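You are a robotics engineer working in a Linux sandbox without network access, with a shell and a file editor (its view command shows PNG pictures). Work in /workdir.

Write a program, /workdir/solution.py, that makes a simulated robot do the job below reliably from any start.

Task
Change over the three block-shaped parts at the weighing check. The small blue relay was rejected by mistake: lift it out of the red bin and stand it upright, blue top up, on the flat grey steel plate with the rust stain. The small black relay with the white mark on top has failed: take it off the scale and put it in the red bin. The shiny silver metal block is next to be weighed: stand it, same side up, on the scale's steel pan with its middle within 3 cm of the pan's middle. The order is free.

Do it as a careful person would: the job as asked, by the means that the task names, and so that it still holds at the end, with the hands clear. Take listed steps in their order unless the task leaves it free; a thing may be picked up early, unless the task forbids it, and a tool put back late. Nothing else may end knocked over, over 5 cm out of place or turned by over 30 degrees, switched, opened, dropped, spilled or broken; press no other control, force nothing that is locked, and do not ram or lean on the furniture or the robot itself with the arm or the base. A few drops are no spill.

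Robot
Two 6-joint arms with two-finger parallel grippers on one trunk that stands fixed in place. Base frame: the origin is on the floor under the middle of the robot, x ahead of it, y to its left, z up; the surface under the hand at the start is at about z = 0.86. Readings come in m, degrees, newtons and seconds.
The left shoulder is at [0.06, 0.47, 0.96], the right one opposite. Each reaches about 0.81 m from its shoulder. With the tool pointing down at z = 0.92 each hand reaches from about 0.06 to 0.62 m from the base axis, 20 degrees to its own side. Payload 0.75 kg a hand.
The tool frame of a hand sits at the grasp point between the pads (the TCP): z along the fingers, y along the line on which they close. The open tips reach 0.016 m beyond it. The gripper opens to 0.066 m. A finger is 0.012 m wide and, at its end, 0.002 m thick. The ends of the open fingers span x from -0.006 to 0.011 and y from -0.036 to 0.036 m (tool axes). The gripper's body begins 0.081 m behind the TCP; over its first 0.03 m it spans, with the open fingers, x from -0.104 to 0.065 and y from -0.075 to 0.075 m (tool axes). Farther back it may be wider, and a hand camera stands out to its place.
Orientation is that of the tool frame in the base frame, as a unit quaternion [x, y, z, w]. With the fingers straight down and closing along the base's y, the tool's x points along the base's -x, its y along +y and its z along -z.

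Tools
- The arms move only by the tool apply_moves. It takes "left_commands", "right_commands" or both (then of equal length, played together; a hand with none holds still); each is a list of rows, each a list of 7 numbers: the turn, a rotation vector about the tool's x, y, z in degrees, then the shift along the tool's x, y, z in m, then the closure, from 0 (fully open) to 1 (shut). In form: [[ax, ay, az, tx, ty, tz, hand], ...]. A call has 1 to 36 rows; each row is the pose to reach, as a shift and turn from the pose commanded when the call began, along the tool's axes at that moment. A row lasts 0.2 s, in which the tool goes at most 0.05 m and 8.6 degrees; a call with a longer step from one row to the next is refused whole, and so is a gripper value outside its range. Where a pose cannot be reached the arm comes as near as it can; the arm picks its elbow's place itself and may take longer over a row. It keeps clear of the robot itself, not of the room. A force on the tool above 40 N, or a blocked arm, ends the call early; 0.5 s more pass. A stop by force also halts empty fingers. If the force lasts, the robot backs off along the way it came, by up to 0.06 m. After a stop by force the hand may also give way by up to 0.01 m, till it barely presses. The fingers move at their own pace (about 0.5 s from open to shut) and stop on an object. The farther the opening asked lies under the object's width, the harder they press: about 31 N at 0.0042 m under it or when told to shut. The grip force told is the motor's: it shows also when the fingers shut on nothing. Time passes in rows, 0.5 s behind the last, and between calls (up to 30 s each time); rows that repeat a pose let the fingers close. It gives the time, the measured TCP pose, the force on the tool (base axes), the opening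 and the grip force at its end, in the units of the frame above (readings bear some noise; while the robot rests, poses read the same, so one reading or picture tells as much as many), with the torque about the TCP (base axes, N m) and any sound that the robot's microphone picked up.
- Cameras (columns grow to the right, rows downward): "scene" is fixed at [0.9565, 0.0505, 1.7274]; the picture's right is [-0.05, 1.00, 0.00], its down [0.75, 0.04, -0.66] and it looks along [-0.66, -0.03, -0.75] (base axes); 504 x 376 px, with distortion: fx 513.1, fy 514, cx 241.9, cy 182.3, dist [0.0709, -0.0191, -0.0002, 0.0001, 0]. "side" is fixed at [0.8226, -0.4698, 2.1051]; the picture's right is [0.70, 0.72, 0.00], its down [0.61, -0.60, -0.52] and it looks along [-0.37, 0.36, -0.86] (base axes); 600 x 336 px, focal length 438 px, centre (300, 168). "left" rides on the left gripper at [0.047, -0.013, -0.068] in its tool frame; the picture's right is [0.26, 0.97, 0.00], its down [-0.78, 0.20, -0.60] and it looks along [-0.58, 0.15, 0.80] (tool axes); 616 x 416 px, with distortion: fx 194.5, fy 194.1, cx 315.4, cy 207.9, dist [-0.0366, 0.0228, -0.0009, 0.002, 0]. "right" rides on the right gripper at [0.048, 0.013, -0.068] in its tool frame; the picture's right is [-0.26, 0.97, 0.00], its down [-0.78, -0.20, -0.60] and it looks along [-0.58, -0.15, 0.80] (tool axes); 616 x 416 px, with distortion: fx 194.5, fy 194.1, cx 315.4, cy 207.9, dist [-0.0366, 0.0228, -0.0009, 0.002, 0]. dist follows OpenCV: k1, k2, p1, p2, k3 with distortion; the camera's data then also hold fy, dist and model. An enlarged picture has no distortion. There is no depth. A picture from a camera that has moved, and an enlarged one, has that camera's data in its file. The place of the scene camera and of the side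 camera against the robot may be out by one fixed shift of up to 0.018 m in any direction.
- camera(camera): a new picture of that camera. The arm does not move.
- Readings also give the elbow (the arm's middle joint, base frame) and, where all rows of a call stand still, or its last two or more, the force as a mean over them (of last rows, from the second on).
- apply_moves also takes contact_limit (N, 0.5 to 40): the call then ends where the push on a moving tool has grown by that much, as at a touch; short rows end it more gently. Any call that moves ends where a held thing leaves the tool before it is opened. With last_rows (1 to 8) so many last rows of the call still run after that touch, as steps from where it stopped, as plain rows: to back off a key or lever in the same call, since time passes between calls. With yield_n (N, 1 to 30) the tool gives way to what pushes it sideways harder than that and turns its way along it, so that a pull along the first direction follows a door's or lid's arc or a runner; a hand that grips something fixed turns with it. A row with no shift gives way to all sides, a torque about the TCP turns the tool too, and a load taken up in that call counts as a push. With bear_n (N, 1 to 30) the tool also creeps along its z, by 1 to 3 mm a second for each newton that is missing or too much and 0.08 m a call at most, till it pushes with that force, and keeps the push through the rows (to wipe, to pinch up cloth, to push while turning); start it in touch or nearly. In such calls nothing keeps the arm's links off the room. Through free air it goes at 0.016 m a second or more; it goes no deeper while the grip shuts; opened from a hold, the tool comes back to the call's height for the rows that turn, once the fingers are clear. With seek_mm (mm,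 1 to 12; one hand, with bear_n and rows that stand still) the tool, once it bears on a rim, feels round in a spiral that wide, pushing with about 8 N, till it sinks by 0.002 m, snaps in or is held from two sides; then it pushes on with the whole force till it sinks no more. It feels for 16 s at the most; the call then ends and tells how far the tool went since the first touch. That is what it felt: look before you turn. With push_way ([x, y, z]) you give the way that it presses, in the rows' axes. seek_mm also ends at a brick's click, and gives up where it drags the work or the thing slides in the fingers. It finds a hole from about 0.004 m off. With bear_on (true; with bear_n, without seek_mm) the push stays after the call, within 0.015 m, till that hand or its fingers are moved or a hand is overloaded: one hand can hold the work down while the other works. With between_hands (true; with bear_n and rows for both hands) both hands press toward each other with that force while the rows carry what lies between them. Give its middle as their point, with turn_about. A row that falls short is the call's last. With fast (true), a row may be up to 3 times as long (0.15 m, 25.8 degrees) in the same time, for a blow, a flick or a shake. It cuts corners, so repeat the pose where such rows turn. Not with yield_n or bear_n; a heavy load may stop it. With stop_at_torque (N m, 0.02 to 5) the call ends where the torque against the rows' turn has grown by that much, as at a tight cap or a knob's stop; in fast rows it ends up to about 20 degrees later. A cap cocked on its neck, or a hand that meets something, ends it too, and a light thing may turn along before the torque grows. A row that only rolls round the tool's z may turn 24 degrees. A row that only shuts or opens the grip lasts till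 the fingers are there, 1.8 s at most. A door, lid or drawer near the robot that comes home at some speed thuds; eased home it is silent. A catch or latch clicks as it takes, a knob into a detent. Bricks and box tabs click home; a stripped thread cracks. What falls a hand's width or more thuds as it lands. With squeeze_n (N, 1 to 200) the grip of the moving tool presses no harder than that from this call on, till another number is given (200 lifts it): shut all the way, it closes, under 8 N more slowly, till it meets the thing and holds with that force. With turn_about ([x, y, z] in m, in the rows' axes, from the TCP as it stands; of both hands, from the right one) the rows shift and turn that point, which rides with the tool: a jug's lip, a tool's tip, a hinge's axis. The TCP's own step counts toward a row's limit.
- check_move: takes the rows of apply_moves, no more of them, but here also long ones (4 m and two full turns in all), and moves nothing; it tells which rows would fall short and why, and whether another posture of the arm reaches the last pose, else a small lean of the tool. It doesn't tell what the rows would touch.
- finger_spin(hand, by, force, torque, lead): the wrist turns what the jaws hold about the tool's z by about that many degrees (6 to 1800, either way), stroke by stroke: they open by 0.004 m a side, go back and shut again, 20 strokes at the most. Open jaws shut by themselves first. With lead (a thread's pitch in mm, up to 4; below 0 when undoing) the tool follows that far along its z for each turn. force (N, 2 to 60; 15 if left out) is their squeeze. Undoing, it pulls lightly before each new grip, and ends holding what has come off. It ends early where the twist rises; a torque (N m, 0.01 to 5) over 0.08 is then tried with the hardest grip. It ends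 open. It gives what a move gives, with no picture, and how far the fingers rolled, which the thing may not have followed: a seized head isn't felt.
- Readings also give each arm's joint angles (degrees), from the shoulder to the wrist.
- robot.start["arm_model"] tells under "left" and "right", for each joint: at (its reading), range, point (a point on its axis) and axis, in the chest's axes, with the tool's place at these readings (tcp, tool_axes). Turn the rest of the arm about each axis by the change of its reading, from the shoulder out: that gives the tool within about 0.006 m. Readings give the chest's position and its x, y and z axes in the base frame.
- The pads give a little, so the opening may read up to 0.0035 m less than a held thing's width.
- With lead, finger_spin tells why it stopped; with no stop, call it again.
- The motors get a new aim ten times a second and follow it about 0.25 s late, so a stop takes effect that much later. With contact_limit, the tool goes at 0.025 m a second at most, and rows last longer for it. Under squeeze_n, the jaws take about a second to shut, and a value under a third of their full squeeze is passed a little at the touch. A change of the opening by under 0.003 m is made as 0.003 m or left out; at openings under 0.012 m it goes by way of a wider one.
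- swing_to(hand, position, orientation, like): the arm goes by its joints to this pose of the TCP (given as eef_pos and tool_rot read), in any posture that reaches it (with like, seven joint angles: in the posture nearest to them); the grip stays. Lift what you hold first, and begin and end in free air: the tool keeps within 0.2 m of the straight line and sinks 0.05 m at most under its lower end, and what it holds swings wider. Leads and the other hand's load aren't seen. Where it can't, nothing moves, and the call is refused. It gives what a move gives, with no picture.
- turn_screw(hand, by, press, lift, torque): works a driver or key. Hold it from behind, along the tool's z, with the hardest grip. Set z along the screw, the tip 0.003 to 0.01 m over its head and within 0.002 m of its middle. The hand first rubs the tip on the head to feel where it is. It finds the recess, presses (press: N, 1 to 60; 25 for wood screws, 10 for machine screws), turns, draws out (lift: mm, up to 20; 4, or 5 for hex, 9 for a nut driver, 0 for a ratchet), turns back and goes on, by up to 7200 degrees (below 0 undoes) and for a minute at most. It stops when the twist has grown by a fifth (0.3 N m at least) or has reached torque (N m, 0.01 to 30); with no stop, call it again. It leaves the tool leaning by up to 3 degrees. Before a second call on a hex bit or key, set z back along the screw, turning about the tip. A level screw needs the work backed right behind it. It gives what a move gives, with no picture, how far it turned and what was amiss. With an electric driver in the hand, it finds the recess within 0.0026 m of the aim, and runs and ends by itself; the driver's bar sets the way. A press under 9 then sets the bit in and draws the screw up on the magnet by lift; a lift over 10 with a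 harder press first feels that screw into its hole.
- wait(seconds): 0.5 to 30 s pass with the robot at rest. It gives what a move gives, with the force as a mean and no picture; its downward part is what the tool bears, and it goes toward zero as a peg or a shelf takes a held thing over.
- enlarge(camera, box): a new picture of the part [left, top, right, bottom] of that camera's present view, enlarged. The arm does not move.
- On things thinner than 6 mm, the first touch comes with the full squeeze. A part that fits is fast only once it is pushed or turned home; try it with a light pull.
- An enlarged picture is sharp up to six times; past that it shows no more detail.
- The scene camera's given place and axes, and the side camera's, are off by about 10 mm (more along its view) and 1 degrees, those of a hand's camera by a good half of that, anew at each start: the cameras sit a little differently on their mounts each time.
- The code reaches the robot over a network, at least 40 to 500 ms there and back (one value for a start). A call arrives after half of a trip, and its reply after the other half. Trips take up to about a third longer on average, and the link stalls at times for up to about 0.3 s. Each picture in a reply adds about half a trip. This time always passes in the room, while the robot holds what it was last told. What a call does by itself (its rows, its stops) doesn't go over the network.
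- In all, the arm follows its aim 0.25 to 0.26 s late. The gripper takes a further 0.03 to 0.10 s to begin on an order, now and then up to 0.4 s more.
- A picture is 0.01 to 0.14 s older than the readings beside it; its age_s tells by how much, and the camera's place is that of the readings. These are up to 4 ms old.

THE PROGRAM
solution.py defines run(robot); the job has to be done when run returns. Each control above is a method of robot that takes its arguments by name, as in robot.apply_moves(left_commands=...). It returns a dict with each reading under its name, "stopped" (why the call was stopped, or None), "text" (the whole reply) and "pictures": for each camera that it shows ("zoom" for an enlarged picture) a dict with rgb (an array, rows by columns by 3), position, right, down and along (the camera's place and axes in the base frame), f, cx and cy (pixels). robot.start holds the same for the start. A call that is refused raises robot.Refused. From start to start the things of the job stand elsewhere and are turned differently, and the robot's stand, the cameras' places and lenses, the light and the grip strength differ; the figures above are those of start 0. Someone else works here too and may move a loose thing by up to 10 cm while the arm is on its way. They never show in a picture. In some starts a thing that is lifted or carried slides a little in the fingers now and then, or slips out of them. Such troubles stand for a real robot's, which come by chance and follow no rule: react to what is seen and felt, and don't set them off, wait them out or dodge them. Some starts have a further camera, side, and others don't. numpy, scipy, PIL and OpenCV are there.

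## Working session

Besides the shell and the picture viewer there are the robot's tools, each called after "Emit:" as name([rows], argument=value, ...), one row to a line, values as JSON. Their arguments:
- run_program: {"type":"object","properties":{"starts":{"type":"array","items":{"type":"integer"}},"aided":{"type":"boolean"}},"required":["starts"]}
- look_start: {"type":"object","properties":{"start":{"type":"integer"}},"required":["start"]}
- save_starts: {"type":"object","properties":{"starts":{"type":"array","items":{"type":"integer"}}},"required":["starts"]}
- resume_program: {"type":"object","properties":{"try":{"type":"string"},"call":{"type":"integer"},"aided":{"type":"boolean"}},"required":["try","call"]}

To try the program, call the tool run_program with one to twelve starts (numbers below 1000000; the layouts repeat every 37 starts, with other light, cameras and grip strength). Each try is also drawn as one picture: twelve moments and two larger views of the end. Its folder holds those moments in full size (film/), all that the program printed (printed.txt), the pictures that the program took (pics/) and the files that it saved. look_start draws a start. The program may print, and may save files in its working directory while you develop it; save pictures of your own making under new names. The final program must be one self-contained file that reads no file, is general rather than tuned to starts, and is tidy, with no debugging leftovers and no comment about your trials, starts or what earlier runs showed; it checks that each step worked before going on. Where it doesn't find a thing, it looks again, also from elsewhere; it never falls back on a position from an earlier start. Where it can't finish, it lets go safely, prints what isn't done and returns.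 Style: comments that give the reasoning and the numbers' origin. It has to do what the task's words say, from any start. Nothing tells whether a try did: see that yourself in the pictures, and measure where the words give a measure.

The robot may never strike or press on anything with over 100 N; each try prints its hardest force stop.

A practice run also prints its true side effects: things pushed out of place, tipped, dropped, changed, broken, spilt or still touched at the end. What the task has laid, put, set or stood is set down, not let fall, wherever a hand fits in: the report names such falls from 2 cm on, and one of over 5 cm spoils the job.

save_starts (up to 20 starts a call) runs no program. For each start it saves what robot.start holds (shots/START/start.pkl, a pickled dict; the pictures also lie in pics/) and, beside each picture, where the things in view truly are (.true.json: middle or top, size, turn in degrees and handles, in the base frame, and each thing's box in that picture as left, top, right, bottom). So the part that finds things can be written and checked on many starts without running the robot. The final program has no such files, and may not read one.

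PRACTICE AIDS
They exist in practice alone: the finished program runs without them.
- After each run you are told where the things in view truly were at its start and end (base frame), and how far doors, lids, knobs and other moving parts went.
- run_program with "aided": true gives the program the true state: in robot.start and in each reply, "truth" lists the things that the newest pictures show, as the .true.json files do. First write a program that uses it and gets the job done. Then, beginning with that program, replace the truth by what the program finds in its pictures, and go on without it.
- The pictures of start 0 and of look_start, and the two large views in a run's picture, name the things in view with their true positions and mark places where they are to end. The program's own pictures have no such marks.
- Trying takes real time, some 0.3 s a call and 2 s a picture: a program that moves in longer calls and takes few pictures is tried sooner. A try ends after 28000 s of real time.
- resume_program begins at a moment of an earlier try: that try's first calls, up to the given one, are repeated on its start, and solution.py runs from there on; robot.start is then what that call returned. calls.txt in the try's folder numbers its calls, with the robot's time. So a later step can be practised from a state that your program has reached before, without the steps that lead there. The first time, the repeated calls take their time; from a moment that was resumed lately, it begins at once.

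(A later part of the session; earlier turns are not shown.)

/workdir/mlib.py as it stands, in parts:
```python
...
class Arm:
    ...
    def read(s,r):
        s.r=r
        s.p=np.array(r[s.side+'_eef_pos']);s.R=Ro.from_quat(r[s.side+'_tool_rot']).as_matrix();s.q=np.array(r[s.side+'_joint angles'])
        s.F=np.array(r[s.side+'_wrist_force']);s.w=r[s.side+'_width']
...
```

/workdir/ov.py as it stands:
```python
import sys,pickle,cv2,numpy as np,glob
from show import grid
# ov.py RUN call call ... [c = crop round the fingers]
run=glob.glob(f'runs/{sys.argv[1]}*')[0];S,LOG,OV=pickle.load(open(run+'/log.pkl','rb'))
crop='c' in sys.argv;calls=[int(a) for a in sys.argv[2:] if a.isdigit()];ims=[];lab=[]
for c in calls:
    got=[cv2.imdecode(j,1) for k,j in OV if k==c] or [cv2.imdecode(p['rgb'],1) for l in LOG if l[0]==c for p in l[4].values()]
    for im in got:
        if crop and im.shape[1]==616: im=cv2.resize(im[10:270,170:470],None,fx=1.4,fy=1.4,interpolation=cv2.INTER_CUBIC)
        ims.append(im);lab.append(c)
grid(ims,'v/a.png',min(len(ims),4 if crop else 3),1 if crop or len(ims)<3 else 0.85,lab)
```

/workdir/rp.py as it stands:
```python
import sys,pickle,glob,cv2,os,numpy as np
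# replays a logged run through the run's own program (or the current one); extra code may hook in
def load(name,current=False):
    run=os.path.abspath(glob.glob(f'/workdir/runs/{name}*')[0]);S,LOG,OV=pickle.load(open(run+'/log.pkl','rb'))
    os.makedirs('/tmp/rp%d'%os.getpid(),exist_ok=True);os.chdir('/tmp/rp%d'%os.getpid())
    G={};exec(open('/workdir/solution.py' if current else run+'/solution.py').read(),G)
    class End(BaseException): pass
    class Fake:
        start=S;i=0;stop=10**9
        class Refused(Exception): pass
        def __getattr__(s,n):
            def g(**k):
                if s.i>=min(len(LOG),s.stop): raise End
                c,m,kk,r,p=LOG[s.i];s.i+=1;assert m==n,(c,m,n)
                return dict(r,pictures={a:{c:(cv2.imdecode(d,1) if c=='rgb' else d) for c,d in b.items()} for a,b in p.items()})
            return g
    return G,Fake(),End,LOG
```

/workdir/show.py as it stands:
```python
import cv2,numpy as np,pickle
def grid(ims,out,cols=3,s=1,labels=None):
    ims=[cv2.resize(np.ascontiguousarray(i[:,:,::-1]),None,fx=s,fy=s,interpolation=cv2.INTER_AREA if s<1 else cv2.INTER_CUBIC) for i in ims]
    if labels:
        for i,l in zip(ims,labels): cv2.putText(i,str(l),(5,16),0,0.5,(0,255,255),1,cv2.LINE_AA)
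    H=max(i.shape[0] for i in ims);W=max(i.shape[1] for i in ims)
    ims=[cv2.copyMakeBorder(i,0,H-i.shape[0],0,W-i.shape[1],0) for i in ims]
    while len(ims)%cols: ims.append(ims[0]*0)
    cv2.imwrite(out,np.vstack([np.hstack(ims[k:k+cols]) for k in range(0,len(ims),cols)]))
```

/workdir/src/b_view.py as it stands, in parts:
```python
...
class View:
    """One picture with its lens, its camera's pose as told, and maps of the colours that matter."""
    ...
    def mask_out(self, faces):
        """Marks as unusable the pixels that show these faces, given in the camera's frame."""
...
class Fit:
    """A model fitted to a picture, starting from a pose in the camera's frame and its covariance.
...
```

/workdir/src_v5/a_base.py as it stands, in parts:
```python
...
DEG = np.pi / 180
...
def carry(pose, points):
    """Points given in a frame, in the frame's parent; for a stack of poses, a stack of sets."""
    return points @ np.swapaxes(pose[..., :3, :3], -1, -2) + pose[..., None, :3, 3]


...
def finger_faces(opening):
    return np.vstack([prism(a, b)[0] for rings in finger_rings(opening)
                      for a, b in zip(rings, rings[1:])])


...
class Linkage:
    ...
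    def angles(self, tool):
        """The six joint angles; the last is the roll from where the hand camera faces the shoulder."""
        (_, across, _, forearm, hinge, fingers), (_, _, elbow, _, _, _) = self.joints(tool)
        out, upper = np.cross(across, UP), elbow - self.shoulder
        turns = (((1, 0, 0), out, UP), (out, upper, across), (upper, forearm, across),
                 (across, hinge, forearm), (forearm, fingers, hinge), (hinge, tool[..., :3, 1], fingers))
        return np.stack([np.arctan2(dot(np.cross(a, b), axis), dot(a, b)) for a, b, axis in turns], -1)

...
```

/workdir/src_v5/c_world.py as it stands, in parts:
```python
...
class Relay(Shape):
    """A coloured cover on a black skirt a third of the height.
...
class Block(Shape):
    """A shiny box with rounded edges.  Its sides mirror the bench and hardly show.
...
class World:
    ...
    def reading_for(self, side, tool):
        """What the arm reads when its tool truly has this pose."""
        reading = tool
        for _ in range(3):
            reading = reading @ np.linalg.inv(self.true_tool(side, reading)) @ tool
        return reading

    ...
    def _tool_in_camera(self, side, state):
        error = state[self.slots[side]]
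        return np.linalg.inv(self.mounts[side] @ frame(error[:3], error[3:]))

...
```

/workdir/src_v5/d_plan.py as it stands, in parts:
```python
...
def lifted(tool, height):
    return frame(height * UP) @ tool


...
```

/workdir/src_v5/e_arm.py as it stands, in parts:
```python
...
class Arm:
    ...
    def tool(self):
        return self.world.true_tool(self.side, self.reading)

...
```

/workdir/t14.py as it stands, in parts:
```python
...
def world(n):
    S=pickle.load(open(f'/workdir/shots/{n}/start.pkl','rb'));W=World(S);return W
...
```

```bash
cd /workdir && python3 - <<'E'
import pickle,numpy as np
S,LOG,OV=pickle.load(open('runs/033_start277/log.pkl','rb'))
for c,n,k,r,p in LOG:
    if 214<=c<=224 or 252<=c<=274:
        if 'left_eef_pos' in r: print(c,'L' if 'left_commands' in k else 'R',np.round(np.array(r['left_eef_pos'])*1000).astype(int),np.round(r['left_joint angles']).astype(int),r['left_wrist_force'],r['left_width'],np.round(k.get('left_commands',[[0]*7])[-1],3)[:6].tolist(),(r['stopped'] or '')[:20])
E
python3 ov.py 033_start277 199 211 212 261
```

```text
214 L [ 408  139 1090] [ 53  29   0  46 -24 108  92] [3.9, -3.9, 5.7] 0.0555 [-24.866, -11.595, -44.118, 0.022, 0.028, 0.052] 
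215 L [ 399  158 1045] [ 56  39   0  45 -39 120 136] [2.7, -2.8, 5.3] 0.0555 [-9.573, -23.201, -41.928, 0.011, 0.018, 0.043] 
216 L [ 399  158 1045] [ 56  39   0  45 -40 120 136] [1.4, -2.2, 4.9] 0.0555 [0.0, -0.0, 0.0, 0.0, 0.0, -0.0] 
217 L [ 397  157 1014] [ 56  43   0  45 -39 122 135] [-10.5, 15.8, -3.5] 0.0555 [-2.851, -3.481, 3.379, 0.018, 0.006, 0.021] 
218 L [400 156 985] [ 56  46   0  46 -39 121 134] [4.9, -5.3, 6.5] 0.0555 [-1.582, -2.839, 3.095, 0.022, 0.004, 0.022] 
219 L [400 157 979] [ 56  48   0  45 -39 122 135] [-8.1, 5.7, 19.7] 0.0546 [-2.024, -2.183, 1.941, 0.021, 0.004, 0.017] 
220 L [400 157 979] [ 56  48   0  45 -39 122 135] [-17.3, 15.2, 30.5] 0.0549 [-0.93, -0.648, 3.172, 0.014, 0.002, 0.011] 
221 L [401 156 977] [ 56  48   0  45 -39 121 136] [3.0, -4.5, 0.0] 0.0555 [0.054, 0.308, 0.427, 0.003, -0.001, 0.002] stopped in row 1 (le
222 L [403 154 989] [ 56  45   0  46 -38 119 135] [16.5, -25.5, 3.5] 0.0555 [2.315, 4.468, -1.022, -0.016, -0.004, -0.017] 
223 L [ 400  158 1046] [ 57  38   0  46 -40 119 138] [9.7, -15.0, 1.6] 0.0555 [3.786, 4.035, -7.489, -0.043, -0.007, -0.037] 
224 L [ 398  157 1049] [ 57  38   0  45 -40 120 136] [6.9, -9.5, 0.7] 0.0555 [-0.869, 0.055, 2.744, 0.001, 0.003, 0.001] 
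252 L [ 396  156 1024] [ 56  42   0  45 -39 121 135] [3.2, -5.0, 5.8] 0.0555 [-3.728, -5.436, 4.215, 0.027, 0.01, 0.031] 
253 L [399 156 987] [ 56  46   0  45 -39 122 134] [-16.3, 23.9, -5.4] 0.0555 [-1.934, -3.293, 2.75, 0.025, 0.002, 0.022] 
254 L [400 155 977] [ 56  48   0  44 -39 122 135] [-12.8, 11.4, 16.6] 0.0552 [-1.875, -2.645, 2.587, 0.023, 0.004, 0.023] 
255 L [399 155 977] [ 56  48   0  45 -39 122 135] [-7.2, 1.8, 26.2] 0.0552 [-0.818, -0.127, 2.095, 0.006, 0.001, 0.006] 
256 L [400 155 977] [ 56  48   0  45 -39 122 135] [3.6, -17.3, 35.6] 0.0552 [-0.604, 0.268, 0.545, 0.002, 0.0, 0.004] 
257 L [400 155 976] [ 56  48   0  45 -39 122 136] [13.1, -26.1, 10.6] 0.0552 [-0.127, -0.149, 0.114, 0.0, -0.001, 0.003] 
258 L [400 155 976] [ 56  48   0  45 -39 122 136] [6.0, -16.5, 7.7] 0.0549 [0.017, 0.141, -0.108, -0.0, -0.001, 0.001] 
259 L [400 155 976] [ 56  48   0  45 -39 122 136] [5.8, -15.0, 6.3] 0.0552 [0.023, 0.021, 0.0, 0.0, -0.0, -0.0] 
260 L [400 155 976] [ 56  48   0  45 -39 122 136] [5.1, -15.1, 6.8] 0.0552 [0.0, 0.0, 0.0, 0.0, -0.0, 0.0] 
262 L [ 400  157 1025] [ 57  41   0  47 -40 120 139] [17.2, -25.8, 5.1] 0.0555 [5.139, 5.474, -7.471, -0.045, -0.003, -0.04] 
263 L [ 394  156 1057] [ 58  38   0  46 -41 120 140] [7.1, -11.7, 0.1] 0.0555 [2.355, 3.636, -3.769, -0.022, -0.006, -0.024] 
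264 L [ 316  256 1109] [ 52  -2   0  85 -22 103  91] [9.1, -12.9, 8.6] 0.0555 [3.193, 23.131, 51.807, -0.121, 0.06, 0.012] 
265 L [ 254  343 1148] [ 37 -25   0  98  -4 102  35] [7.3, -8.8, 9.7] 0.0555 [14.664, 12.299, 42.537, -0.021, 0.107, -0.02] 
266 L [ 251  344 1152] [ 37 -25   0  97  -4 103  34] [-0.8, -1.5, -10.6] 0.0555 [0.279, -0.463, -0.082, 0.0, 0.001, -0.009] 
267 L [ 252  344 1153] [ 37 -25   0  97  -4 103  34] [-0.4, -2.0, -8.8] 0.0555 [0.0, 0.0, -0.0, 0.0, -0.0, -0.0] 
268 L [ 252  344 1153] [ 37 -25   0  97  -4 103  34] [-0.5, -0.8, -6.8] 0.0555 [0.0, 0.0, -0.0, 0.0, -0.0, 0.0] 
269 L [ 252  344 1154] [ 37 -25   0  97  -4 103  34] [-0.3, -0.9, -7.1] 0.0555 [0.0, 0.0, -0.0, 0.0, -0.0, 0.0] 
270 L [ 252  344 1154] [ 37 -25   0  97  -4 103  34] [0.5, -3.0, -6.1] 0.0555 [0.0, 0.0, -0.0, 0.0, -0.0, 0.0] 
271 L [ 252  344 1154] [ 37 -25   0  97  -4 103  34] [1.2, -2.0, -5.7] 0.0555 [0.0, 0.0, -0.0, 0.0, -0.0, 0.0] 
272 L [ 252  344 1154] [ 37 -25   0  97  -4 103  34] [0.9, -2.0, -4.7] 0.0555 [0.0, 0.0, -0.0, -0.0, 0.0, 0.0] 
273 L [ 251  345 1154] [ 37 -25   0  97  -4 103  34] [1.2, -2.3, -5.4] 0.0555 [0.0, 0.0, -0.0, 0.0, -0.0, 0.0] 
274 L [ 251  345 1154] [ 37 -25   0  97  -4 103  34] [0.9, -1.6, -3.4] 0.0555 [0.0, 0.0, -0.0, 0.0, -0.0, 0.0] 
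```

View /workdir/runs/033_start277/film.png

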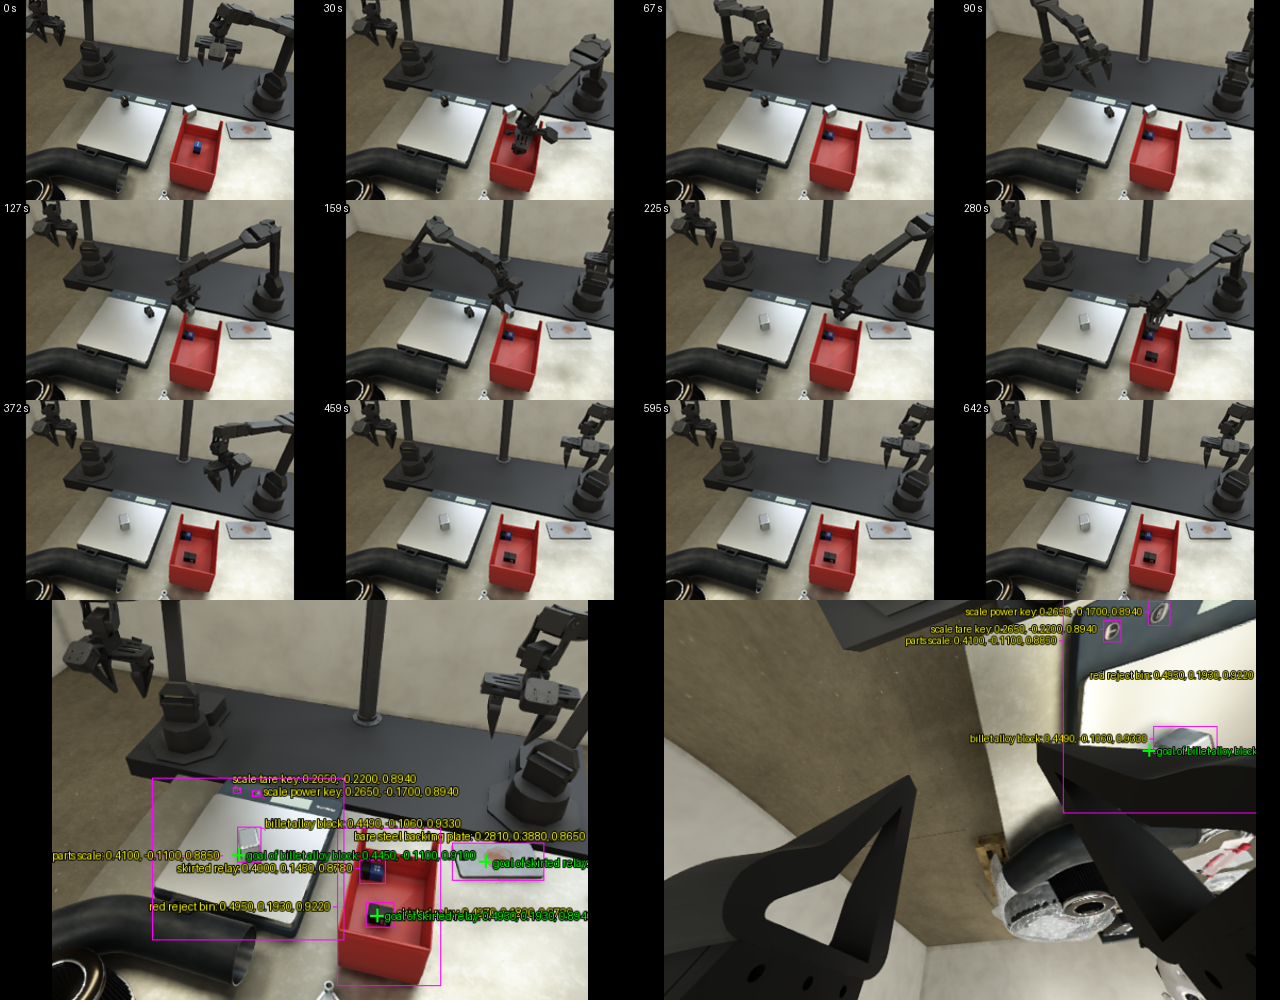

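```bash
cd /workdir && tail -3 runs/033_start277/trace.txt | cut -c1-250; python3 - <<'E'
import pickle,numpy as np
S,LOG,OV=pickle.load(open('runs/033_start277/log.pkl','rb'))
print(S['arm_model']['left']['range'], S['arm_model']['left']['point'][1])
for c,n,k,r,p in LOG:
    if c in (265,266,267): print(r['text'][:300].replace('\n',' | '))
E
cat > t37.py <<'E'
from rp import *
G,F,End,LOG=load('033_start277');F.stop=272
def st(A,t,tol):
    if G['CALL'][0]>262 or 255<G['CALL'][0]: print(G['CALL'][0],A.side,A.tool[:3,3]*1000,t[:3,3]*1000,G['offset'](A.tool,t)[3:]/G['DEG'],'lag',A.lag/G['DEG'],'fw',A.forward_lag/G['DEG'],A.world.state[A.world.slots[A.side,'joints']]/G['DEG'])
G['hook'](G['Arm'],'settle',None,st)
G['hook'](G['Arm'],'_steer',lambda A,r,t:G['CALL'][0]>250 and print('   ',G['CALL'][0],A.lag/G['DEG'],A.forward_lag/G['DEG'],G['wrap'](A.link.angles(A.world.reading_for(A.side,t[-1]))-A.link.angles(A.reading))/G['DEG']))
try: G['run'](F)
except BaseException as e: print(repr(e))
E
python3 t37.py 2>&1 | tail -28
```

```text
600 MISHAP the left arm does not get to its aim
600 END cpu 62 sim 641.6 red b(494,197,1) z860 scale(449,-112,0) z860 steel(286,385,-72) z860 blue (401,152,89) z864 LYING1 black(495,187,90) z864 LYING1 silve(453,-108,-60) z910
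600 offsets [ 1.8 -0.5  0.5 -4.3 -0.5 -1.5] [ 0.5  0.2 -0.3 -2.3  0.4  1.3]
[[-175.0, 175.0], [-104.0, 70.0], [0.0, 0.0], [2.0, 178.0], [-175.0, 175.0], [-105.0, 126.0], [-175.0, 175.0]] [0.06, 0.47, 0.0]
time_s: 374.4 | left_eef_pos: [0.2539, 0.3426, 1.1481] | left_tool_rot: [0.012, 0.998, 0.004, 0.059] | left_wrist_force: [7.3, -8.8, 9.7] | left_wrist_torque: [-0.08, -0.2, 0.04] | left_width: 0.0555 | left_grasp_force: 0.0 | left_joint angles: [37.1, -25.0, 0.0, 97.6, -4.5, 102.1, 34.6] | left_elbow: [0.002, 0.514
time_s: 375.2 | left_eef_pos: [0.2513, 0.3444, 1.1524] | left_tool_rot: [0.014, 0.998, 0.004, 0.059] | left_wrist_force: [-0.8, -1.5, -10.6] | left_wrist_torque: [-0.11, -0.28, 0.02] | left_width: 0.0555 | left_grasp_force: 0.0 | left_joint angles: [37.1, -25.3, 0.0, 97.0, -4.5, 103.1, 34.3] | left_elbow: [0.0008, 
time_s: 375.9 | left_eef_pos: [0.2515, 0.3444, 1.153] | left_tool_rot: [0.013, 0.998, 0.004, 0.059] | left_wrist_force: [-0.4, -2.0, -8.8] | left_mean force: [-0.73, -1.28, -8.87] | left_wrist_torque: [-0.13, -0.28, 0.05] | left_width: 0.0555 | left_grasp_force: 0.0 | left_joint angles: [37.0, -25.3, 0.0, 96.9, -4.
the left arm was stopped: stopped in row 1 (left hand): the force on the tool passed its limit at 40 N (the readings are from after the stop); the commanded pose is now the measured one; trying again
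the left arm was stopped: stopped in row 1 (left hand): the force on the tool passed its limit at 40 N (the readings are from after the stop); the commanded pose is now the measured one; trying again
    252 [0.1 1.  0.3 0.2 0.3 0.3] [0.1 1.  0.3 0.4 0.3 0.3] [ 0.1  1.1 -0.3  0.5  0.2  0.4]
    253 [ 0.2  1.  -0.9  0.1  0.6  0.6] [0.2 1.  0.1 0.4 0.6 0.6] [ 0.1  0.  -0.3 -0.1  0.3  0.3]
    254 [ 0.5  2.8  0.8 -0.7 -0.4  1.4] [ 0.5  2.8  0.8 -0.5  0.1  1.7] [ 0.3  1.8  0.7 -0.9 -0.5  1.1]
    255 [ 0.8  3.3  1.5 -1.7 -0.9  2.6] [ 0.8  3.3  1.5 -1.4 -0.3  2.6] [ 0.3  1.8  0.6 -0.9 -0.4  1.1]
    256 [ 1.   3.3  2.1 -2.4 -1.3  2.6] [ 1.   3.3  2.1 -2.2 -0.7  2.6] [ 0.3  1.8  0.6 -0.9 -0.4  1.1]
    257 [ 1.3  3.3  2.6 -2.4 -1.5  3.2] [ 1.3  3.3  2.6 -2.2 -0.9  3.2] [ 0.3  1.8  0.6 -0.9 -0.2  1.7]
    258 [ 1.5  3.5  2.3 -2.5 -1.5  3.2] [ 1.5  3.5  2.6 -2.3 -1.   3.2] [ 0.3  2.   0.3 -1.  -0.   1.7]
    259 [ 1.5  3.4  2.4 -2.5 -1.5  3.2] [ 1.5  3.5  2.6 -2.3 -1.   3.2] [ 0.3  1.9  0.4 -1.  -0.   1.7]
    260 [ 1.5  3.4  2.4 -2.5 -1.5  3.2] [ 1.5  3.5  2.6 -2.3 -1.   3.2] [ 0.3  1.9  0.4 -1.  -0.   1.7]
the blue relay is not where it was; trying again
    262 [ 1.4  2.7  0.8 -2.5 -0.9  3. ] [ 1.7  4.5  0.8 -2.5 -0.3  3.3] [ 0.2  1.2 -1.2 -1.   0.6  1.5]
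    263 [ 2.1  2.8  0.  -2.7 -1.2  3.4] [ 2.1  4.6  0.8 -2.7 -0.7  3.7] [ 0.9  1.3 -0.7 -1.2 -0.4  1.9]
    264 [ 4.3  4.8 -1.3 -2.6  0.3  5.8] [ 4.3  6.6 -1.3 -2.4  0.8  5.8] [ 3.1  3.3 -2.  -1.1  1.5  4.3]
    265 [ 4.7  7.2 -2.6 -1.7  2.2  5.8] [ 4.7  9.  -2.6 -1.4  2.2  5.8] [ 3.5  5.7 -1.3 -0.2  1.4  4.3]
265 left [ 248.9  337.  1147.1] [ 270.  340. 1130.] [-3.2  4.8  0.8] lag [ 4.7  7.2 -2.6 -1.7  2.2  5.8] fw [ 4.7  9.  -2.6 -1.4  2.2  5.8] [ 1.8 -0.5  0.5 -4.3 -0.5 -1.5]
    266 [ 4.8  7.5 -3.7 -1.7  2.4  5.6] [ 4.8  9.  -2.7 -1.4  2.4  5.8] [ 3.6  6.  -0.7 -0.2  0.4  4.1]
    267 [ 4.7  7.5 -3.5 -1.7  2.3  5.6] [ 4.8  9.  -2.7 -1.4  2.4  5.8] [ 3.5  6.  -0.5 -0.2  0.3  4.1]
    268 [ 4.7  7.5 -3.5 -1.7  2.3  5.6] [ 4.8  9.  -2.7 -1.4  2.4  5.8] [ 3.5  6.  -0.5 -0.2  0.3  4.1]
    269 [ 4.8  7.5 -3.5 -1.8  2.3  5.7] [ 4.8  9.  -2.7 -1.5  2.4  5.8] [ 3.6  6.  -0.5 -0.3  0.3  4.2]
    270 [ 4.7  7.5 -3.4 -1.7  2.3  5.6] [ 4.8  9.  -2.7 -1.5  2.4  5.8] [ 3.5  6.  -0.4 -0.2  0.3  4.1]
    271 [ 4.7  7.5 -3.4 -1.7  2.3  5.6] [ 4.8  9.  -2.7 -1.5  2.4  5.8] [ 3.5  6.  -0.4 -0.2  0.3  4.1]
the left arm does not get to its aim; trying again
    272 [ 4.7  7.5 -3.3 -1.7  2.2  5.6] [ 4.8  9.  -2.7 -1.5  2.4  5.8] [ 3.5  6.  -0.3 -0.2  0.2  4.1]
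272 left [ 246.6  338.9 1153.2] [ 270.  340. 1130.] [-3.3  4.9  0.6] lag [ 4.7  7.5 -3.3 -1.7  2.2  5.6] fw [ 4.8  9.  -2.7 -1.5  2.4  5.8] [ 1.8 -0.5  0.5 -4.3 -0.5 -1.5]
Not done: the blue relay is not in its place.
End()
```

```bash
cd /workdir && python3 - <<'E'
import pickle,numpy as np,re,glob,collections
S,LOG,OV=pickle.load(open('runs/033_start277/log.pkl','rb'))
def extra(r): return [l for l in r['text'].split('\n') if not re.match(r'(left|right)_|time_s|chest|truth',l)]
for c,n,k,r,p in LOG:
    if 217<=c<=222 or 252<=c<=264: print(c,n,str(extra(r))[:400])
C=collections.Counter()
for f in sorted(glob.glob('runs/0[23]*/log.pkl')):
    S,LOG,OV=pickle.load(open(f,'rb'))
    for c,n,k,r,p in LOG:
        if n=='apply_moves':
            for l in extra(r): C[(re.sub(r'[-\d.]+','#',l)[:200],bool(r['stopped']),'bear_n' in k)]+=1
for k,v in C.most_common(20): print(v,k)
E
```

```text
217 apply_moves ["left joints allow a turn about the tool's z of: [310.0, -40.0]"]
218 apply_moves ["left joints allow a turn about the tool's z of: [310.0, -40.0]"]
219 apply_moves ["left joints allow a turn about the tool's z of: [300.0, -40.0]"]
220 apply_moves ["left joints allow a turn about the tool's z of: [300.0, -40.0]"]
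221 apply_moves ["left joints allow a turn about the tool's z of: [310.0, -40.0]", 'stops so far: 1, the hardest at 40 N', 'stopped in row 1 (left hand): the force on the tool passed its limit at 40 N (the readings are from after the stop); the commanded pose is now the measured one']
222 apply_moves ["left joints allow a turn about the tool's z of: [310.0, -40.0]", 'stops so far: 1, the hardest at 40 N']
252 apply_moves ["left joints allow a turn about the tool's z of: [310.0, -40.0]", 'stops so far: 4, the hardest at 40 N']
253 apply_moves ["left joints allow a turn about the tool's z of: [310.0, -40.0]", 'stops so far: 4, the hardest at 40 N']
254 apply_moves ["left joints allow a turn about the tool's z of: [300.0, -40.0]", 'stops so far: 4, the hardest at 40 N']
255 apply_moves ["left joints allow a turn about the tool's z of: [300.0, -40.0]", 'stops so far: 4, the hardest at 40 N']
256 apply_moves ["left joints allow a turn about the tool's z of: [300.0, -40.0]", 'stops so far: 4, the hardest at 40 N']
257 apply_moves ["left joints allow a turn about the tool's z of: [310.0, -40.0]", 'stops so far: 4, the hardest at 40 N']
258 apply_moves ["left joints allow a turn about the tool's z of: [310.0, -40.0]", 'stops so far: 4, the hardest at 40 N']
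259 apply_moves ["left joints allow a turn about the tool's z of: [310.0, -40.0]", 'stops so far: 4, the hardest at 40 N']
260 apply_moves ["left joints allow a turn about the tool's z of: [310.0, -40.0]", 'stops so far: 4, the hardest at 40 N']
261 camera ['taken']
262 apply_moves ["left joints allow a turn about the tool's z of: [310.0, -30.0]", 'stops so far: 4, the hardest at 40 N']
263 apply_moves ["left joints allow a turn about the tool's z of: [310.0, -30.0]", 'stops so far: 4, the hardest at 40 N']
264 apply_moves ["left joints allow a turn about the tool's z of: [260.0, -80.0]", 'stops so far: 4, the hardest at 40 N']
10947 ("right joints allow a turn about the tool's z of: [#, #]", False, False)
7269 ("left joints allow a turn about the tool's z of: [#, #]", False, False)
1517 ('stops so far: #, the hardest at # N', False, False)
828 ("right joints allow a turn about the tool's z of: [#, #]", False, True)
467 ("left joints allow a turn about the tool's z of: [#, #]", False, True)
86 ('stops so far: #, the hardest at # N', False, True)
13 ("right hand out of reach, approached as far as the arm can: row # (row #: the arm can't take that pose from this posture; short by # m and # degrees)", False, False)
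10 ("left joints allow a turn about the tool's z of: [#, #]", True, False)
9 ('stops so far: #, the hardest at # N', True, False)
9 ("right joints allow a turn about the tool's z of: [#, #]", True, False)
8 ('heard: thud', False, False)
6 ('stopped in row # (right hand): the held thing left the tool; the commanded pose is now the measured one', True, False)
5 ('stopped in row # (left hand): the held thing left the tool; the commanded pose is now the measured one', True, False)
4 ('right hand out of reach, approached as far as the arm can: row # (row #: joint # at its end (# is at the shoulder); short by # m and # degrees)', False, False)
4 ('stopped in row # (left hand): the force on the tool passed its limit at # N (the readings are from after the stop); the commanded pose is now the measured one', True, False)
2 ('right hand out of reach, approached as far as the arm can: row # (row #: the arm is stretched; short by # m and # degrees)', False, False)
2 ('stopped in row # (right hand): the force on the tool passed its limit at # N (the readings are from after the stop); the commanded pose is now the measured one', True, False)
1 ('stopped in row # (left hand): the force on the tool passed its limit at # N (the readings are from after the stop) (hand on the other arm); the commanded pose is now the measured one', True, False)
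1 ('right hand out of reach, approached as far as the arm can: row # (row #: the arm would meet the other arm; short by # m and # degrees)', True, False)
1 ('the left wrist leant on something, up to # N', True, False)
```

```bash
cd /workdir && cat > t38.py <<'E'
import sys,glob,pickle,io,contextlib;from rp import *
# collects hand pictures with a load: picture, tool-in-camera, grip, shape, opening, gravity in the tool, true slide
runs=[os.path.basename(r) for r in sorted(glob.glob('/workdir/runs/0[23]*')) if os.path.basename(r)[:3]>='023' and os.path.exists(r+'/log.pkl')]
os.makedirs('/tmp/ld',exist_ok=True)
for name in runs[int(sys.argv[1])::2]:
    if os.path.exists('/tmp/ld/'+name): continue
    G,F,End,LOG=load(name);out=[];first={}
    def truth(A,c):
        nm='billet' if 'block' in A.part.name else 'relay';r=LOG[c-1][3];t=r.get('truth') or [];t=t['things'] if isinstance(t,dict) else t
        x=[x for x in t if nm in x['name'] and np.linalg.norm(np.array(x['centre'])-A.tool[:3,3])<0.06]
        return x and (A.reading[2,3]-x[0]['centre'][2],x[0]['tilt'])
    def took(J,r,p,side,*a): first[side]=truth(J.arms[side],G['CALL'][0])
    def look(A,r):
        if A.part:
            c=G['CALL'][0];t=truth(A,c);W=A.world;sh=A.part.shape
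            if t and first.get(A.side): out.append(dict(run=name,call=c,side=A.side,pic=LOG[c-1][4][A.side],tic=W._tool_in_camera(A.side,W.state),grip=A.grip.copy(),tool=A.tool,opening=A.opening,name=A.part.name,size=tuple(sh.size),tips=getattr(sh,'tips',None),slide=t[0]-first[A.side][0],tilt=t[1]-first[A.side][1]))
    G['hook'](G['Job'],'take',took);G['hook'](G['Arm'],'look',look)
    try:
        with contextlib.redirect_stdout(io.StringIO()): G['run'](F)
    except BaseException as e: pass
    pickle.dump(out,open('/tmp/ld/'+name,'wb'))
E
(OMP_NUM_THREADS=1 timeout 1500 python3 t38.py 0 >/dev/null 2>&1 & OMP_NUM_THREADS=1 timeout 1500 python3 t38.py 1 >/dev/null 2>&1; wait); ls /tmp/ld | wc -l
```

```text
Still running in the background as job /tmp/bash_jobs.1000/4624a5d5f6fb (pid 9559).
```

```bash
cd /workdir && ls /tmp/ld | wc -l; ls runs | awk '$0>="023"' | wc -l
```

```text
46
51
```

```bash
cd /workdir && sleep 45; cat > t39.py <<'E'
import sys,glob,pickle,time,numpy as np
G={};exec(''.join(open(f).read() for f in sorted(glob.glob('/workdir/src/*.py'))),G);globals().update(G)
D=sum([pickle.load(open(f,'rb')) for f in sorted(glob.glob('/tmp/ld/*'))],[])
def shape(d): return Block(d['size']) if 'block' in d['name'] else Relay(d['name'].split()[0],d['tips'])
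def est(d,slides=(0,.008,.016,.024,.032)):
    v=View(d['side'],dict(d['pic'],rgb=cv2.imdecode(d['pic']['rgb'],1)));v.mask_out(carry(d['tic'],finger_faces(d['opening'])))
    sh=shape(d);spread=np.diag([.003]*3+[2*DEG]*3)**2;out=[]
    for s in slides:
        start=d['tic']@np.linalg.inv(lifted(d['grip'],s))
        f=Fit(v,sh,start,spread,[]);g=np.linalg.inv(f.pose)@d['tic']
        out.append((f.match,f.share,(g-d['grip'])[2,3],f))
    return v,sh,out
if __name__=='__main__':
    R=[]
    for i,d in enumerate(D):
        if i%2!=int(sys.argv[1]): continue
        t=time.time();v,sh,o=est(d);R.append((i,[a[:3] for a in o],time.time()-t))
    pickle.dump(R,open('/tmp/est%s'%sys.argv[1],'wb'))
E
ls /tmp/ld | wc -l; (OMP_NUM_THREADS=1 python3 t39.py 0 & OMP_NUM_THREADS=1 python3 t39.py 1; wait); cat > t40.py <<'E'
from t39 import *
R=sorted(sum([pickle.load(open('/tmp/est%d'%k,'rb')) for k in(0,1)],[]));print(len(R),np.mean([r[2] for r in R]))
import collections;C=collections.defaultdict(list)
for i,o,t in R:
    d=D[i];b=max(o,key=lambda a:a[0]);e=(b[2]-d['slide'])*1000
    C[d['name']].append((e,b[0],b[1]))
    if (abs(e)>6 or d['slide']>.011) and d['run'][:3] not in('023',): print(i,d['run'][:3],d['run'][9:],d['call'],d['name'][:5],'gt%.0f'%(np.arcsin(d['grip'][2,0])/DEG),'true %.0f/%d est %.0f'%(d['slide']*1000,d['tilt'],b[2]*1000),' '.join('%.2f(%.0f)'%(a[0],a[2]*1000) for a in o),'sh%.2f'%b[1])
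for k,v in C.items(): print(k,len(v),np.percentile(np.array(v),[0,5,50,95,100],axis=0).T.round(2).tolist())
E
python3 t40.py
```

```text
47Traceback (most recent call last):
  File "/workdir/t39.py", line 17, in <module>
    t=time.time();v,sh,o=est(d);R.append((i,[a[:3] for a in o],time.time()-t))
                         ~~~^^^
  File "/workdir/t39.py", line 7, in est
    sh=shape(d);spread=np.diag([.003]*3+[2*DEG]*3)**2;out=[]
  File "/workdir/t39.py", line 4, in shape
    def shape(d): return Block(d['size']) if 'block' in d['name'] else Relay(d['name'].split()[0],d['tips'])
                         ~~~~~^^^^^^^^^^^
  File "<string>", line 545, in __init__
  File "<string>", line 545, in <genexpr>
ValueError: tuple.index(x): x not in tuple
Traceback (most recent call last):
  File "/workdir/t39.py", line 17, in <module>
    t=time.time();v,sh,o=est(d);R.append((i,[a[:3] for a in o],time.time()-t))
                         ~~~^^^
  File "/workdir/t39.py", line 7, in est
    sh=shape(d);spread=np.diag([.003]*3+[2*DEG]*3)**2;out=[]
  File "/workdir/t39.py", line 4, in shape
    def shape(d): return Block(d['size']) if 'block' in d['name'] else Relay(d['name'].split()[0],d['tips'])
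                         ~~~~~^^^^^^^^^^^
  File "<string>", line 545, in __init__
  File "<string>", line 545, in <genexpr>
ValueError: tuple.index(x): x not in tuple
Traceback (most recent call last):
  File "/workdir/t40.py", line 2, in <module>
    R=sorted(sum([pickle.load(open('/tmp/est%d'%k,'rb')) for k in(0,1)],[]));print(len(R),np.mean([r[2] for r in R]))
                              ~~~~^^^^^^^^^^^^^^^^^^^^^
FileNotFoundError: [Errno 2] No such file or directory: '/tmp/est0'
```

```bash
cd /workdir && kill -- -$(cat /tmp/bash_jobs.1000/4624a5d5f6fb/pid) 2>/dev/null; sed -i "s/Block(d\['size'\])/Block(tuple(min(BLOCK_SIZE,key=lambda b:abs(b-s)) for s in d['size']))/" t39.py; ls /tmp/ld | tail -6; (OMP_NUM_THREADS=1 python3 t39.py 0 & OMP_NUM_THREADS=1 python3 t39.py 1; wait); python3 t40.py
```

```text
032_start269
032_start270
032_start271
032_start272
032_start273
032_start274Traceback (most recent call last):
  File "/workdir/t39.py", line 17, in <module>
    t=time.time();v,sh,o=est(d);R.append((i,[a[:3] for a in o],time.time()-t))
                         ~~~^^^
  File "/workdir/t39.py", line 7, in est
    sh=shape(d);spread=np.diag([.003]*3+[2*DEG]*3)**2;out=[]
  File "/workdir/t39.py", line 4, in shape
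    def shape(d): return Block(tuple(min(BLOCK_SIZE,key=lambda b:abs(b-s)) for s in d['size'])) if 'block' in d['name'] else Relay(d['name'].split()[0],d['tips'])
                         ~~~~~^^^^^^^^^^^^^^^^^^^^^^^^^^^^^^^^^^^^^^^^^^^^^^^^^^^^^^^^^^^^^^^^^
  File "<string>", line 545, in __init__
  File "<string>", line 545, in <genexpr>
ValueError: tuple.index(x): x not in tuple
Traceback (most recent call last):
  File "/workdir/t39.py", line 17, in <module>
    t=time.time();v,sh,o=est(d);R.append((i,[a[:3] for a in o],time.time()-t))
                         ~~~^^^
  File "/workdir/t39.py", line 7, in est
    sh=shape(d);spread=np.diag([.003]*3+[2*DEG]*3)**2;out=[]
  File "/workdir/t39.py", line 4, in shape
    def shape(d): return Block(tuple(min(BLOCK_SIZE,key=lambda b:abs(b-s)) for s in d['size'])) if 'block' in d['name'] else Relay(d['name'].split()[0],d['tips'])
                         ~~~~~^^^^^^^^^^^^^^^^^^^^^^^^^^^^^^^^^^^^^^^^^^^^^^^^^^^^^^^^^^^^^^^^^
  File "<string>", line 545, in __init__
  File "<string>", line 545, in <genexpr>
ValueError: tuple.index(x): x not in tuple
Traceback (most recent call last):
  File "/workdir/t40.py", line 2, in <module>
    R=sorted(sum([pickle.load(open('/tmp/est%d'%k,'rb')) for k in(0,1)],[]));print(len(R),np.mean([r[2] for r in R]))
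                              ~~~~^^^^^^^^^^^^^^^^^^^^^
FileNotFoundError: [Errno 2] No such file or directory: '/tmp/est0'
```

```bash
cd /workdir && python3 - <<'E'
from t39 import *
import collections
print(collections.Counter((d['run'][:3],d['name'],d['size'],d['tips']) for d in D).most_common(60))
E
```

```text
[(('023', 'silver block', (np.float64(0.042), np.float64(0.054), np.float64(0.046)), None), 137), (('027', 'black relay', (np.float64(0.027), np.float64(0.027), np.float64(0.046)), None), 92), (('031', 'black relay', (np.float64(0.027), np.float64(0.027), np.float64(0.046)), 0), 27), (('032', 'black relay', (np.float64(0.027), np.float64(0.027), np.float64(0.046)), 0), 17), (('031', 'silver block', (np.float64(0.042), np.float64(0.054), np.float64(0.046)), None), 15), (('027', 'silver block', (np.float64(0.042), np.float64(0.054), np.float64(0.046)), None), 14), (('024', 'silver block', (np.float64(0.042), np.float64(0.054), np.float64(0.046)), None), 11), (('031', 'blue relay', (np.float64(0.027), np.float64(0.027), np.float64(0.046)), 0), 11), (('023', 'black relay', (np.float64(0.027), np.float64(0.027), np.float64(0.046)), None), 10), (('027', 'blue relay', (np.float64(0.027), np.float64(0.027), np.float64(0.046)), None), 10), (('028', 'black relay', (np.float64(0.027), np.float64(0.027), np.float64(0.046)), None), 10), (('024', 'black relay', (np.float64(0.027), np.float64(0.027), np.float64(0.046)), None), 9), (('026', 'black relay', (np.float64(0.027), np.float64(0.027), np.float64(0.046)), None), 9), (('029', 'black relay', (np.float64(0.027), np.float64(0.027), np.float64(0.046)), 0), 8), (('032', 'silver block', (np.float64(0.042), np.float64(0.054), np.float64(0.046)), None), 8), (('028', 'silver block', (np.float64(0.042), np.float64(0.054), np.float64(0.046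)), None), 7), (('030', 'black relay', (np.float64(0.027), np.float64(0.027), np.float64(0.046)), 0), 7), (('032', 'blue relay', (np.float64(0.027), np.float64(0.027), np.float64(0.046)), 0), 7), (('024', 'blue relay', (np.float64(0.027), np.float64(0.027), np.float64(0.046)), None), 6), (('025', 'black relay', (np.float64(0.027), np.float64(0.027), np.float64(0.046)), None), 6), (('030', 'blue relay', (np.float64(0.027), np.float64(0.027), np.float64(0.046)), 0), 6), (('026', 'silver block', (np.float64(0.042), np.float64(0.054), np.float64(0.046)), None), 5), (('028', 'blue relay', (np.float64(0.027), np.float64(0.027), np.float64(0.046)), None), 5), (('023', 'blue relay', (np.float64(0.027), np.float64(0.027), np.float64(0.046)), None), 4), (('024', 'silver block', (np.float64(0.044), np.float64(0.044), np.float64(0.054)), None), 4), (('025', 'blue relay', (np.float64(0.027), np.float64(0.027), np.float64(0.046)), None), 4), (('026', 'blue relay', (np.float64(0.027), np.float64(0.027), np.float64(0.046)), None), 4), (('029', 'blue relay', (np.float64(0.027), np.float64(0.027), np.float64(0.046)), 0), 4), (('029', 'silver block', (np.float64(0.042), np.float64(0.054), np.float64(0.046)), None), 4), (('025', 'silver block', (np.float64(0.042), np.float64(0.054), np.float64(0.046)), None), 3), (('026', 'silver block', (np.float64(0.042), np.float64(0.046), np.float64(0.054)), None), 3), (('027', 'blue relay', (np.float64(0.046), np.float64(0.027), np.float64(0.027)), None), 3), (('030', 'silver block', (np.float64(0.042), np.float64(0.054), np.float64(0.046)), None), 2), (('033', 'silver block', (np.float64(0.042), np.float64(0.054), np.float64(0.046)), None), 2), (('024', 'silver block', (np.float64(0.044), np.float64(0.054), np.float64(0.044)), None), 1), (('028', 'blue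 relay', (np.float64(0.046), np.float64(0.027), np.float64(0.027)), None), 1), (('030', 'blue relay', (np.float64(0.046), np.float64(0.027), np.float64(0.027)), 1), 1), (('031', 'black relay', (np.float64(0.046), np.float64(0.027), np.float64(0.027)), 1), 1), (('033', 'blue relay', (np.float64(0.046), np.float64(0.027), np.float64(0.027)), 1), 1)]
```

```bash
cd /workdir && python3 - <<'E'
s=open('t39.py').read()
s=s.replace("def shape(d)","D=[d for d in D if 0.044 not in d['size'] and not (d['run'][:3]=='027' and d['run'][-3:]=='224' and d['call']>300)]\ndef shape(d)").replace("d['tips'])","d['tips'] if d['tips'] is not None else int(d['size'][2]<.03))")
open('t39.py','w').write(s)
E
(OMP_NUM_THREADS=1 python3 t39.py 0 & OMP_NUM_THREADS=1 python3 t39.py 1; wait); python3 t40.py
```

```text
443 0.32512445482120556
159 024 118 178 silve gt-40 true 26/-2 est 27 0.69(6) 0.70(6) 0.85(27) 0.85(27) 0.85(27) sh0.81
165 024 121 237 silve gt-0 true 0/-1 est -7 0.69(-7) 0.33(10) 0.30(16) 0.22(28) 0.28(40) sh0.69
172 024 121 553 silve gt-0 true 1/0 est -5 0.73(-5) 0.37(9) 0.32(16) 0.26(21) 0.21(29) sh0.67
205 026 118 125 silve gt-40 true 23/0 est 20 0.65(2) 0.73(5) 0.77(20) 0.77(21) 0.47(36) sh0.79
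250 027 224 262 black gt0 true 11/-1 est 9 0.78(7) 0.83(9) 0.81(11) 0.66(22) 0.52(32) sh0.53
252 027 224 276 black gt0 true 12/-1 est 9 0.77(7) 0.81(9) 0.78(11) 0.66(22) 0.53(32) sh0.52
253 027 224 283 black gt0 true 11/-1 est 9 0.75(6) 0.82(9) 0.79(11) 0.66(22) 0.58(32) sh0.51
254 027 224 290 black gt0 true 12/-1 est 9 0.73(6) 0.80(9) 0.77(11) 0.61(23) 0.55(32) sh0.52
255 027 224 297 black gt0 true 11/-1 est 9 0.75(6) 0.81(9) 0.78(11) 0.63(22) 0.57(32) sh0.52
294 027 231 65 black gt-20 true 6/0 est -1 0.79(-1) 0.78(3) 0.50(13) 0.32(24) 0.28(31) sh0.53
301 028 224 197 black gt-10 true 6/0 est -3 0.76(-3) 0.59(8) 0.68(13) 0.42(24) 0.35(31) sh0.55
302 028 224 200 black gt-10 true 6/0 est -1 0.90(-1) 0.59(8) 0.66(13) 0.39(24) 0.32(32) sh0.54
324 029 224 90 black gt-10 true 30/5 est 24 0.57(-4) 0.54(7) 0.91(23) 0.93(24) 0.91(26) sh0.66
325 029 224 93 black gt-10 true 30/3 est 24 0.47(0) 0.52(8) 0.81(23) 0.84(24) 0.77(36) sh0.66
334 029 235 60 black gt-30 true 8/1 est -4 0.79(-4) 0.67(3) 0.32(16) 0.29(24) 0.27(31) sh0.60
339 030 235 59 black gt-30 true 8/3 est -3 0.67(-3) 0.63(5) 0.46(14) 0.39(20) 0.28(30) sh0.61
340 030 235 62 black gt-30 true 8/1 est -3 0.81(-3) 0.66(5) 0.33(16) 0.31(24) 0.30(30) sh0.64
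361 031 260 159 silve gt-20 true 18/1 est 15 0.45(-5) 0.77(15) 0.77(15) 0.77(16) 0.51(26) sh0.75
364 031 261 101 black gt-20 true 4/1 est -2 0.89(-2) 0.52(10) 0.39(16) 0.35(24) 0.29(32) sh0.58
400 031 267 127 silve gt-30 true 3/4 est -4 0.73(-4) 0.46(14) 0.42(15) 0.40(15) 0.11(33) sh0.76
420 032 271 55 black gt-20 true 1/0 est -5 0.71(-5) 0.45(8) 0.30(16) 0.26(24) 0.21(31) sh0.55
425 032 272 59 black gt-30 true 10/3 est 1 0.75(1) 0.69(8) 0.67(9) 0.33(24) 0.27(31) sh0.53
426 032 272 63 black gt-30 true 11/0 est 1 0.70(1) 0.53(8) 0.32(16) 0.31(24) 0.26(31) sh0.53
440 033 275 62 blue  gt-40 true -17/-90 est -2 0.93(-2) 0.35(8) 0.24(16) 0.26(22) 0.22(33) sh0.59
blue relay 67 [[-4.87, -4.07, -1.8, 1.03, 14.2], [0.67, 0.8, 0.89, 0.93, 0.94], [0.43, 0.45, 0.54, 0.65, 0.67]]
black relay 165 [[-11.82, -6.35, -1.72, 0.74, 4.75], [0.58, 0.72, 0.88, 0.94, 0.96], [0.43, 0.45, 0.53, 0.61, 0.73]]
silver block 211 [[-32.23, -8.37, -1.04, 5.88, 10.09], [0.48, 0.64, 0.78, 0.84, 0.88], [0.61, 0.66, 0.73, 0.81, 0.88]]
```

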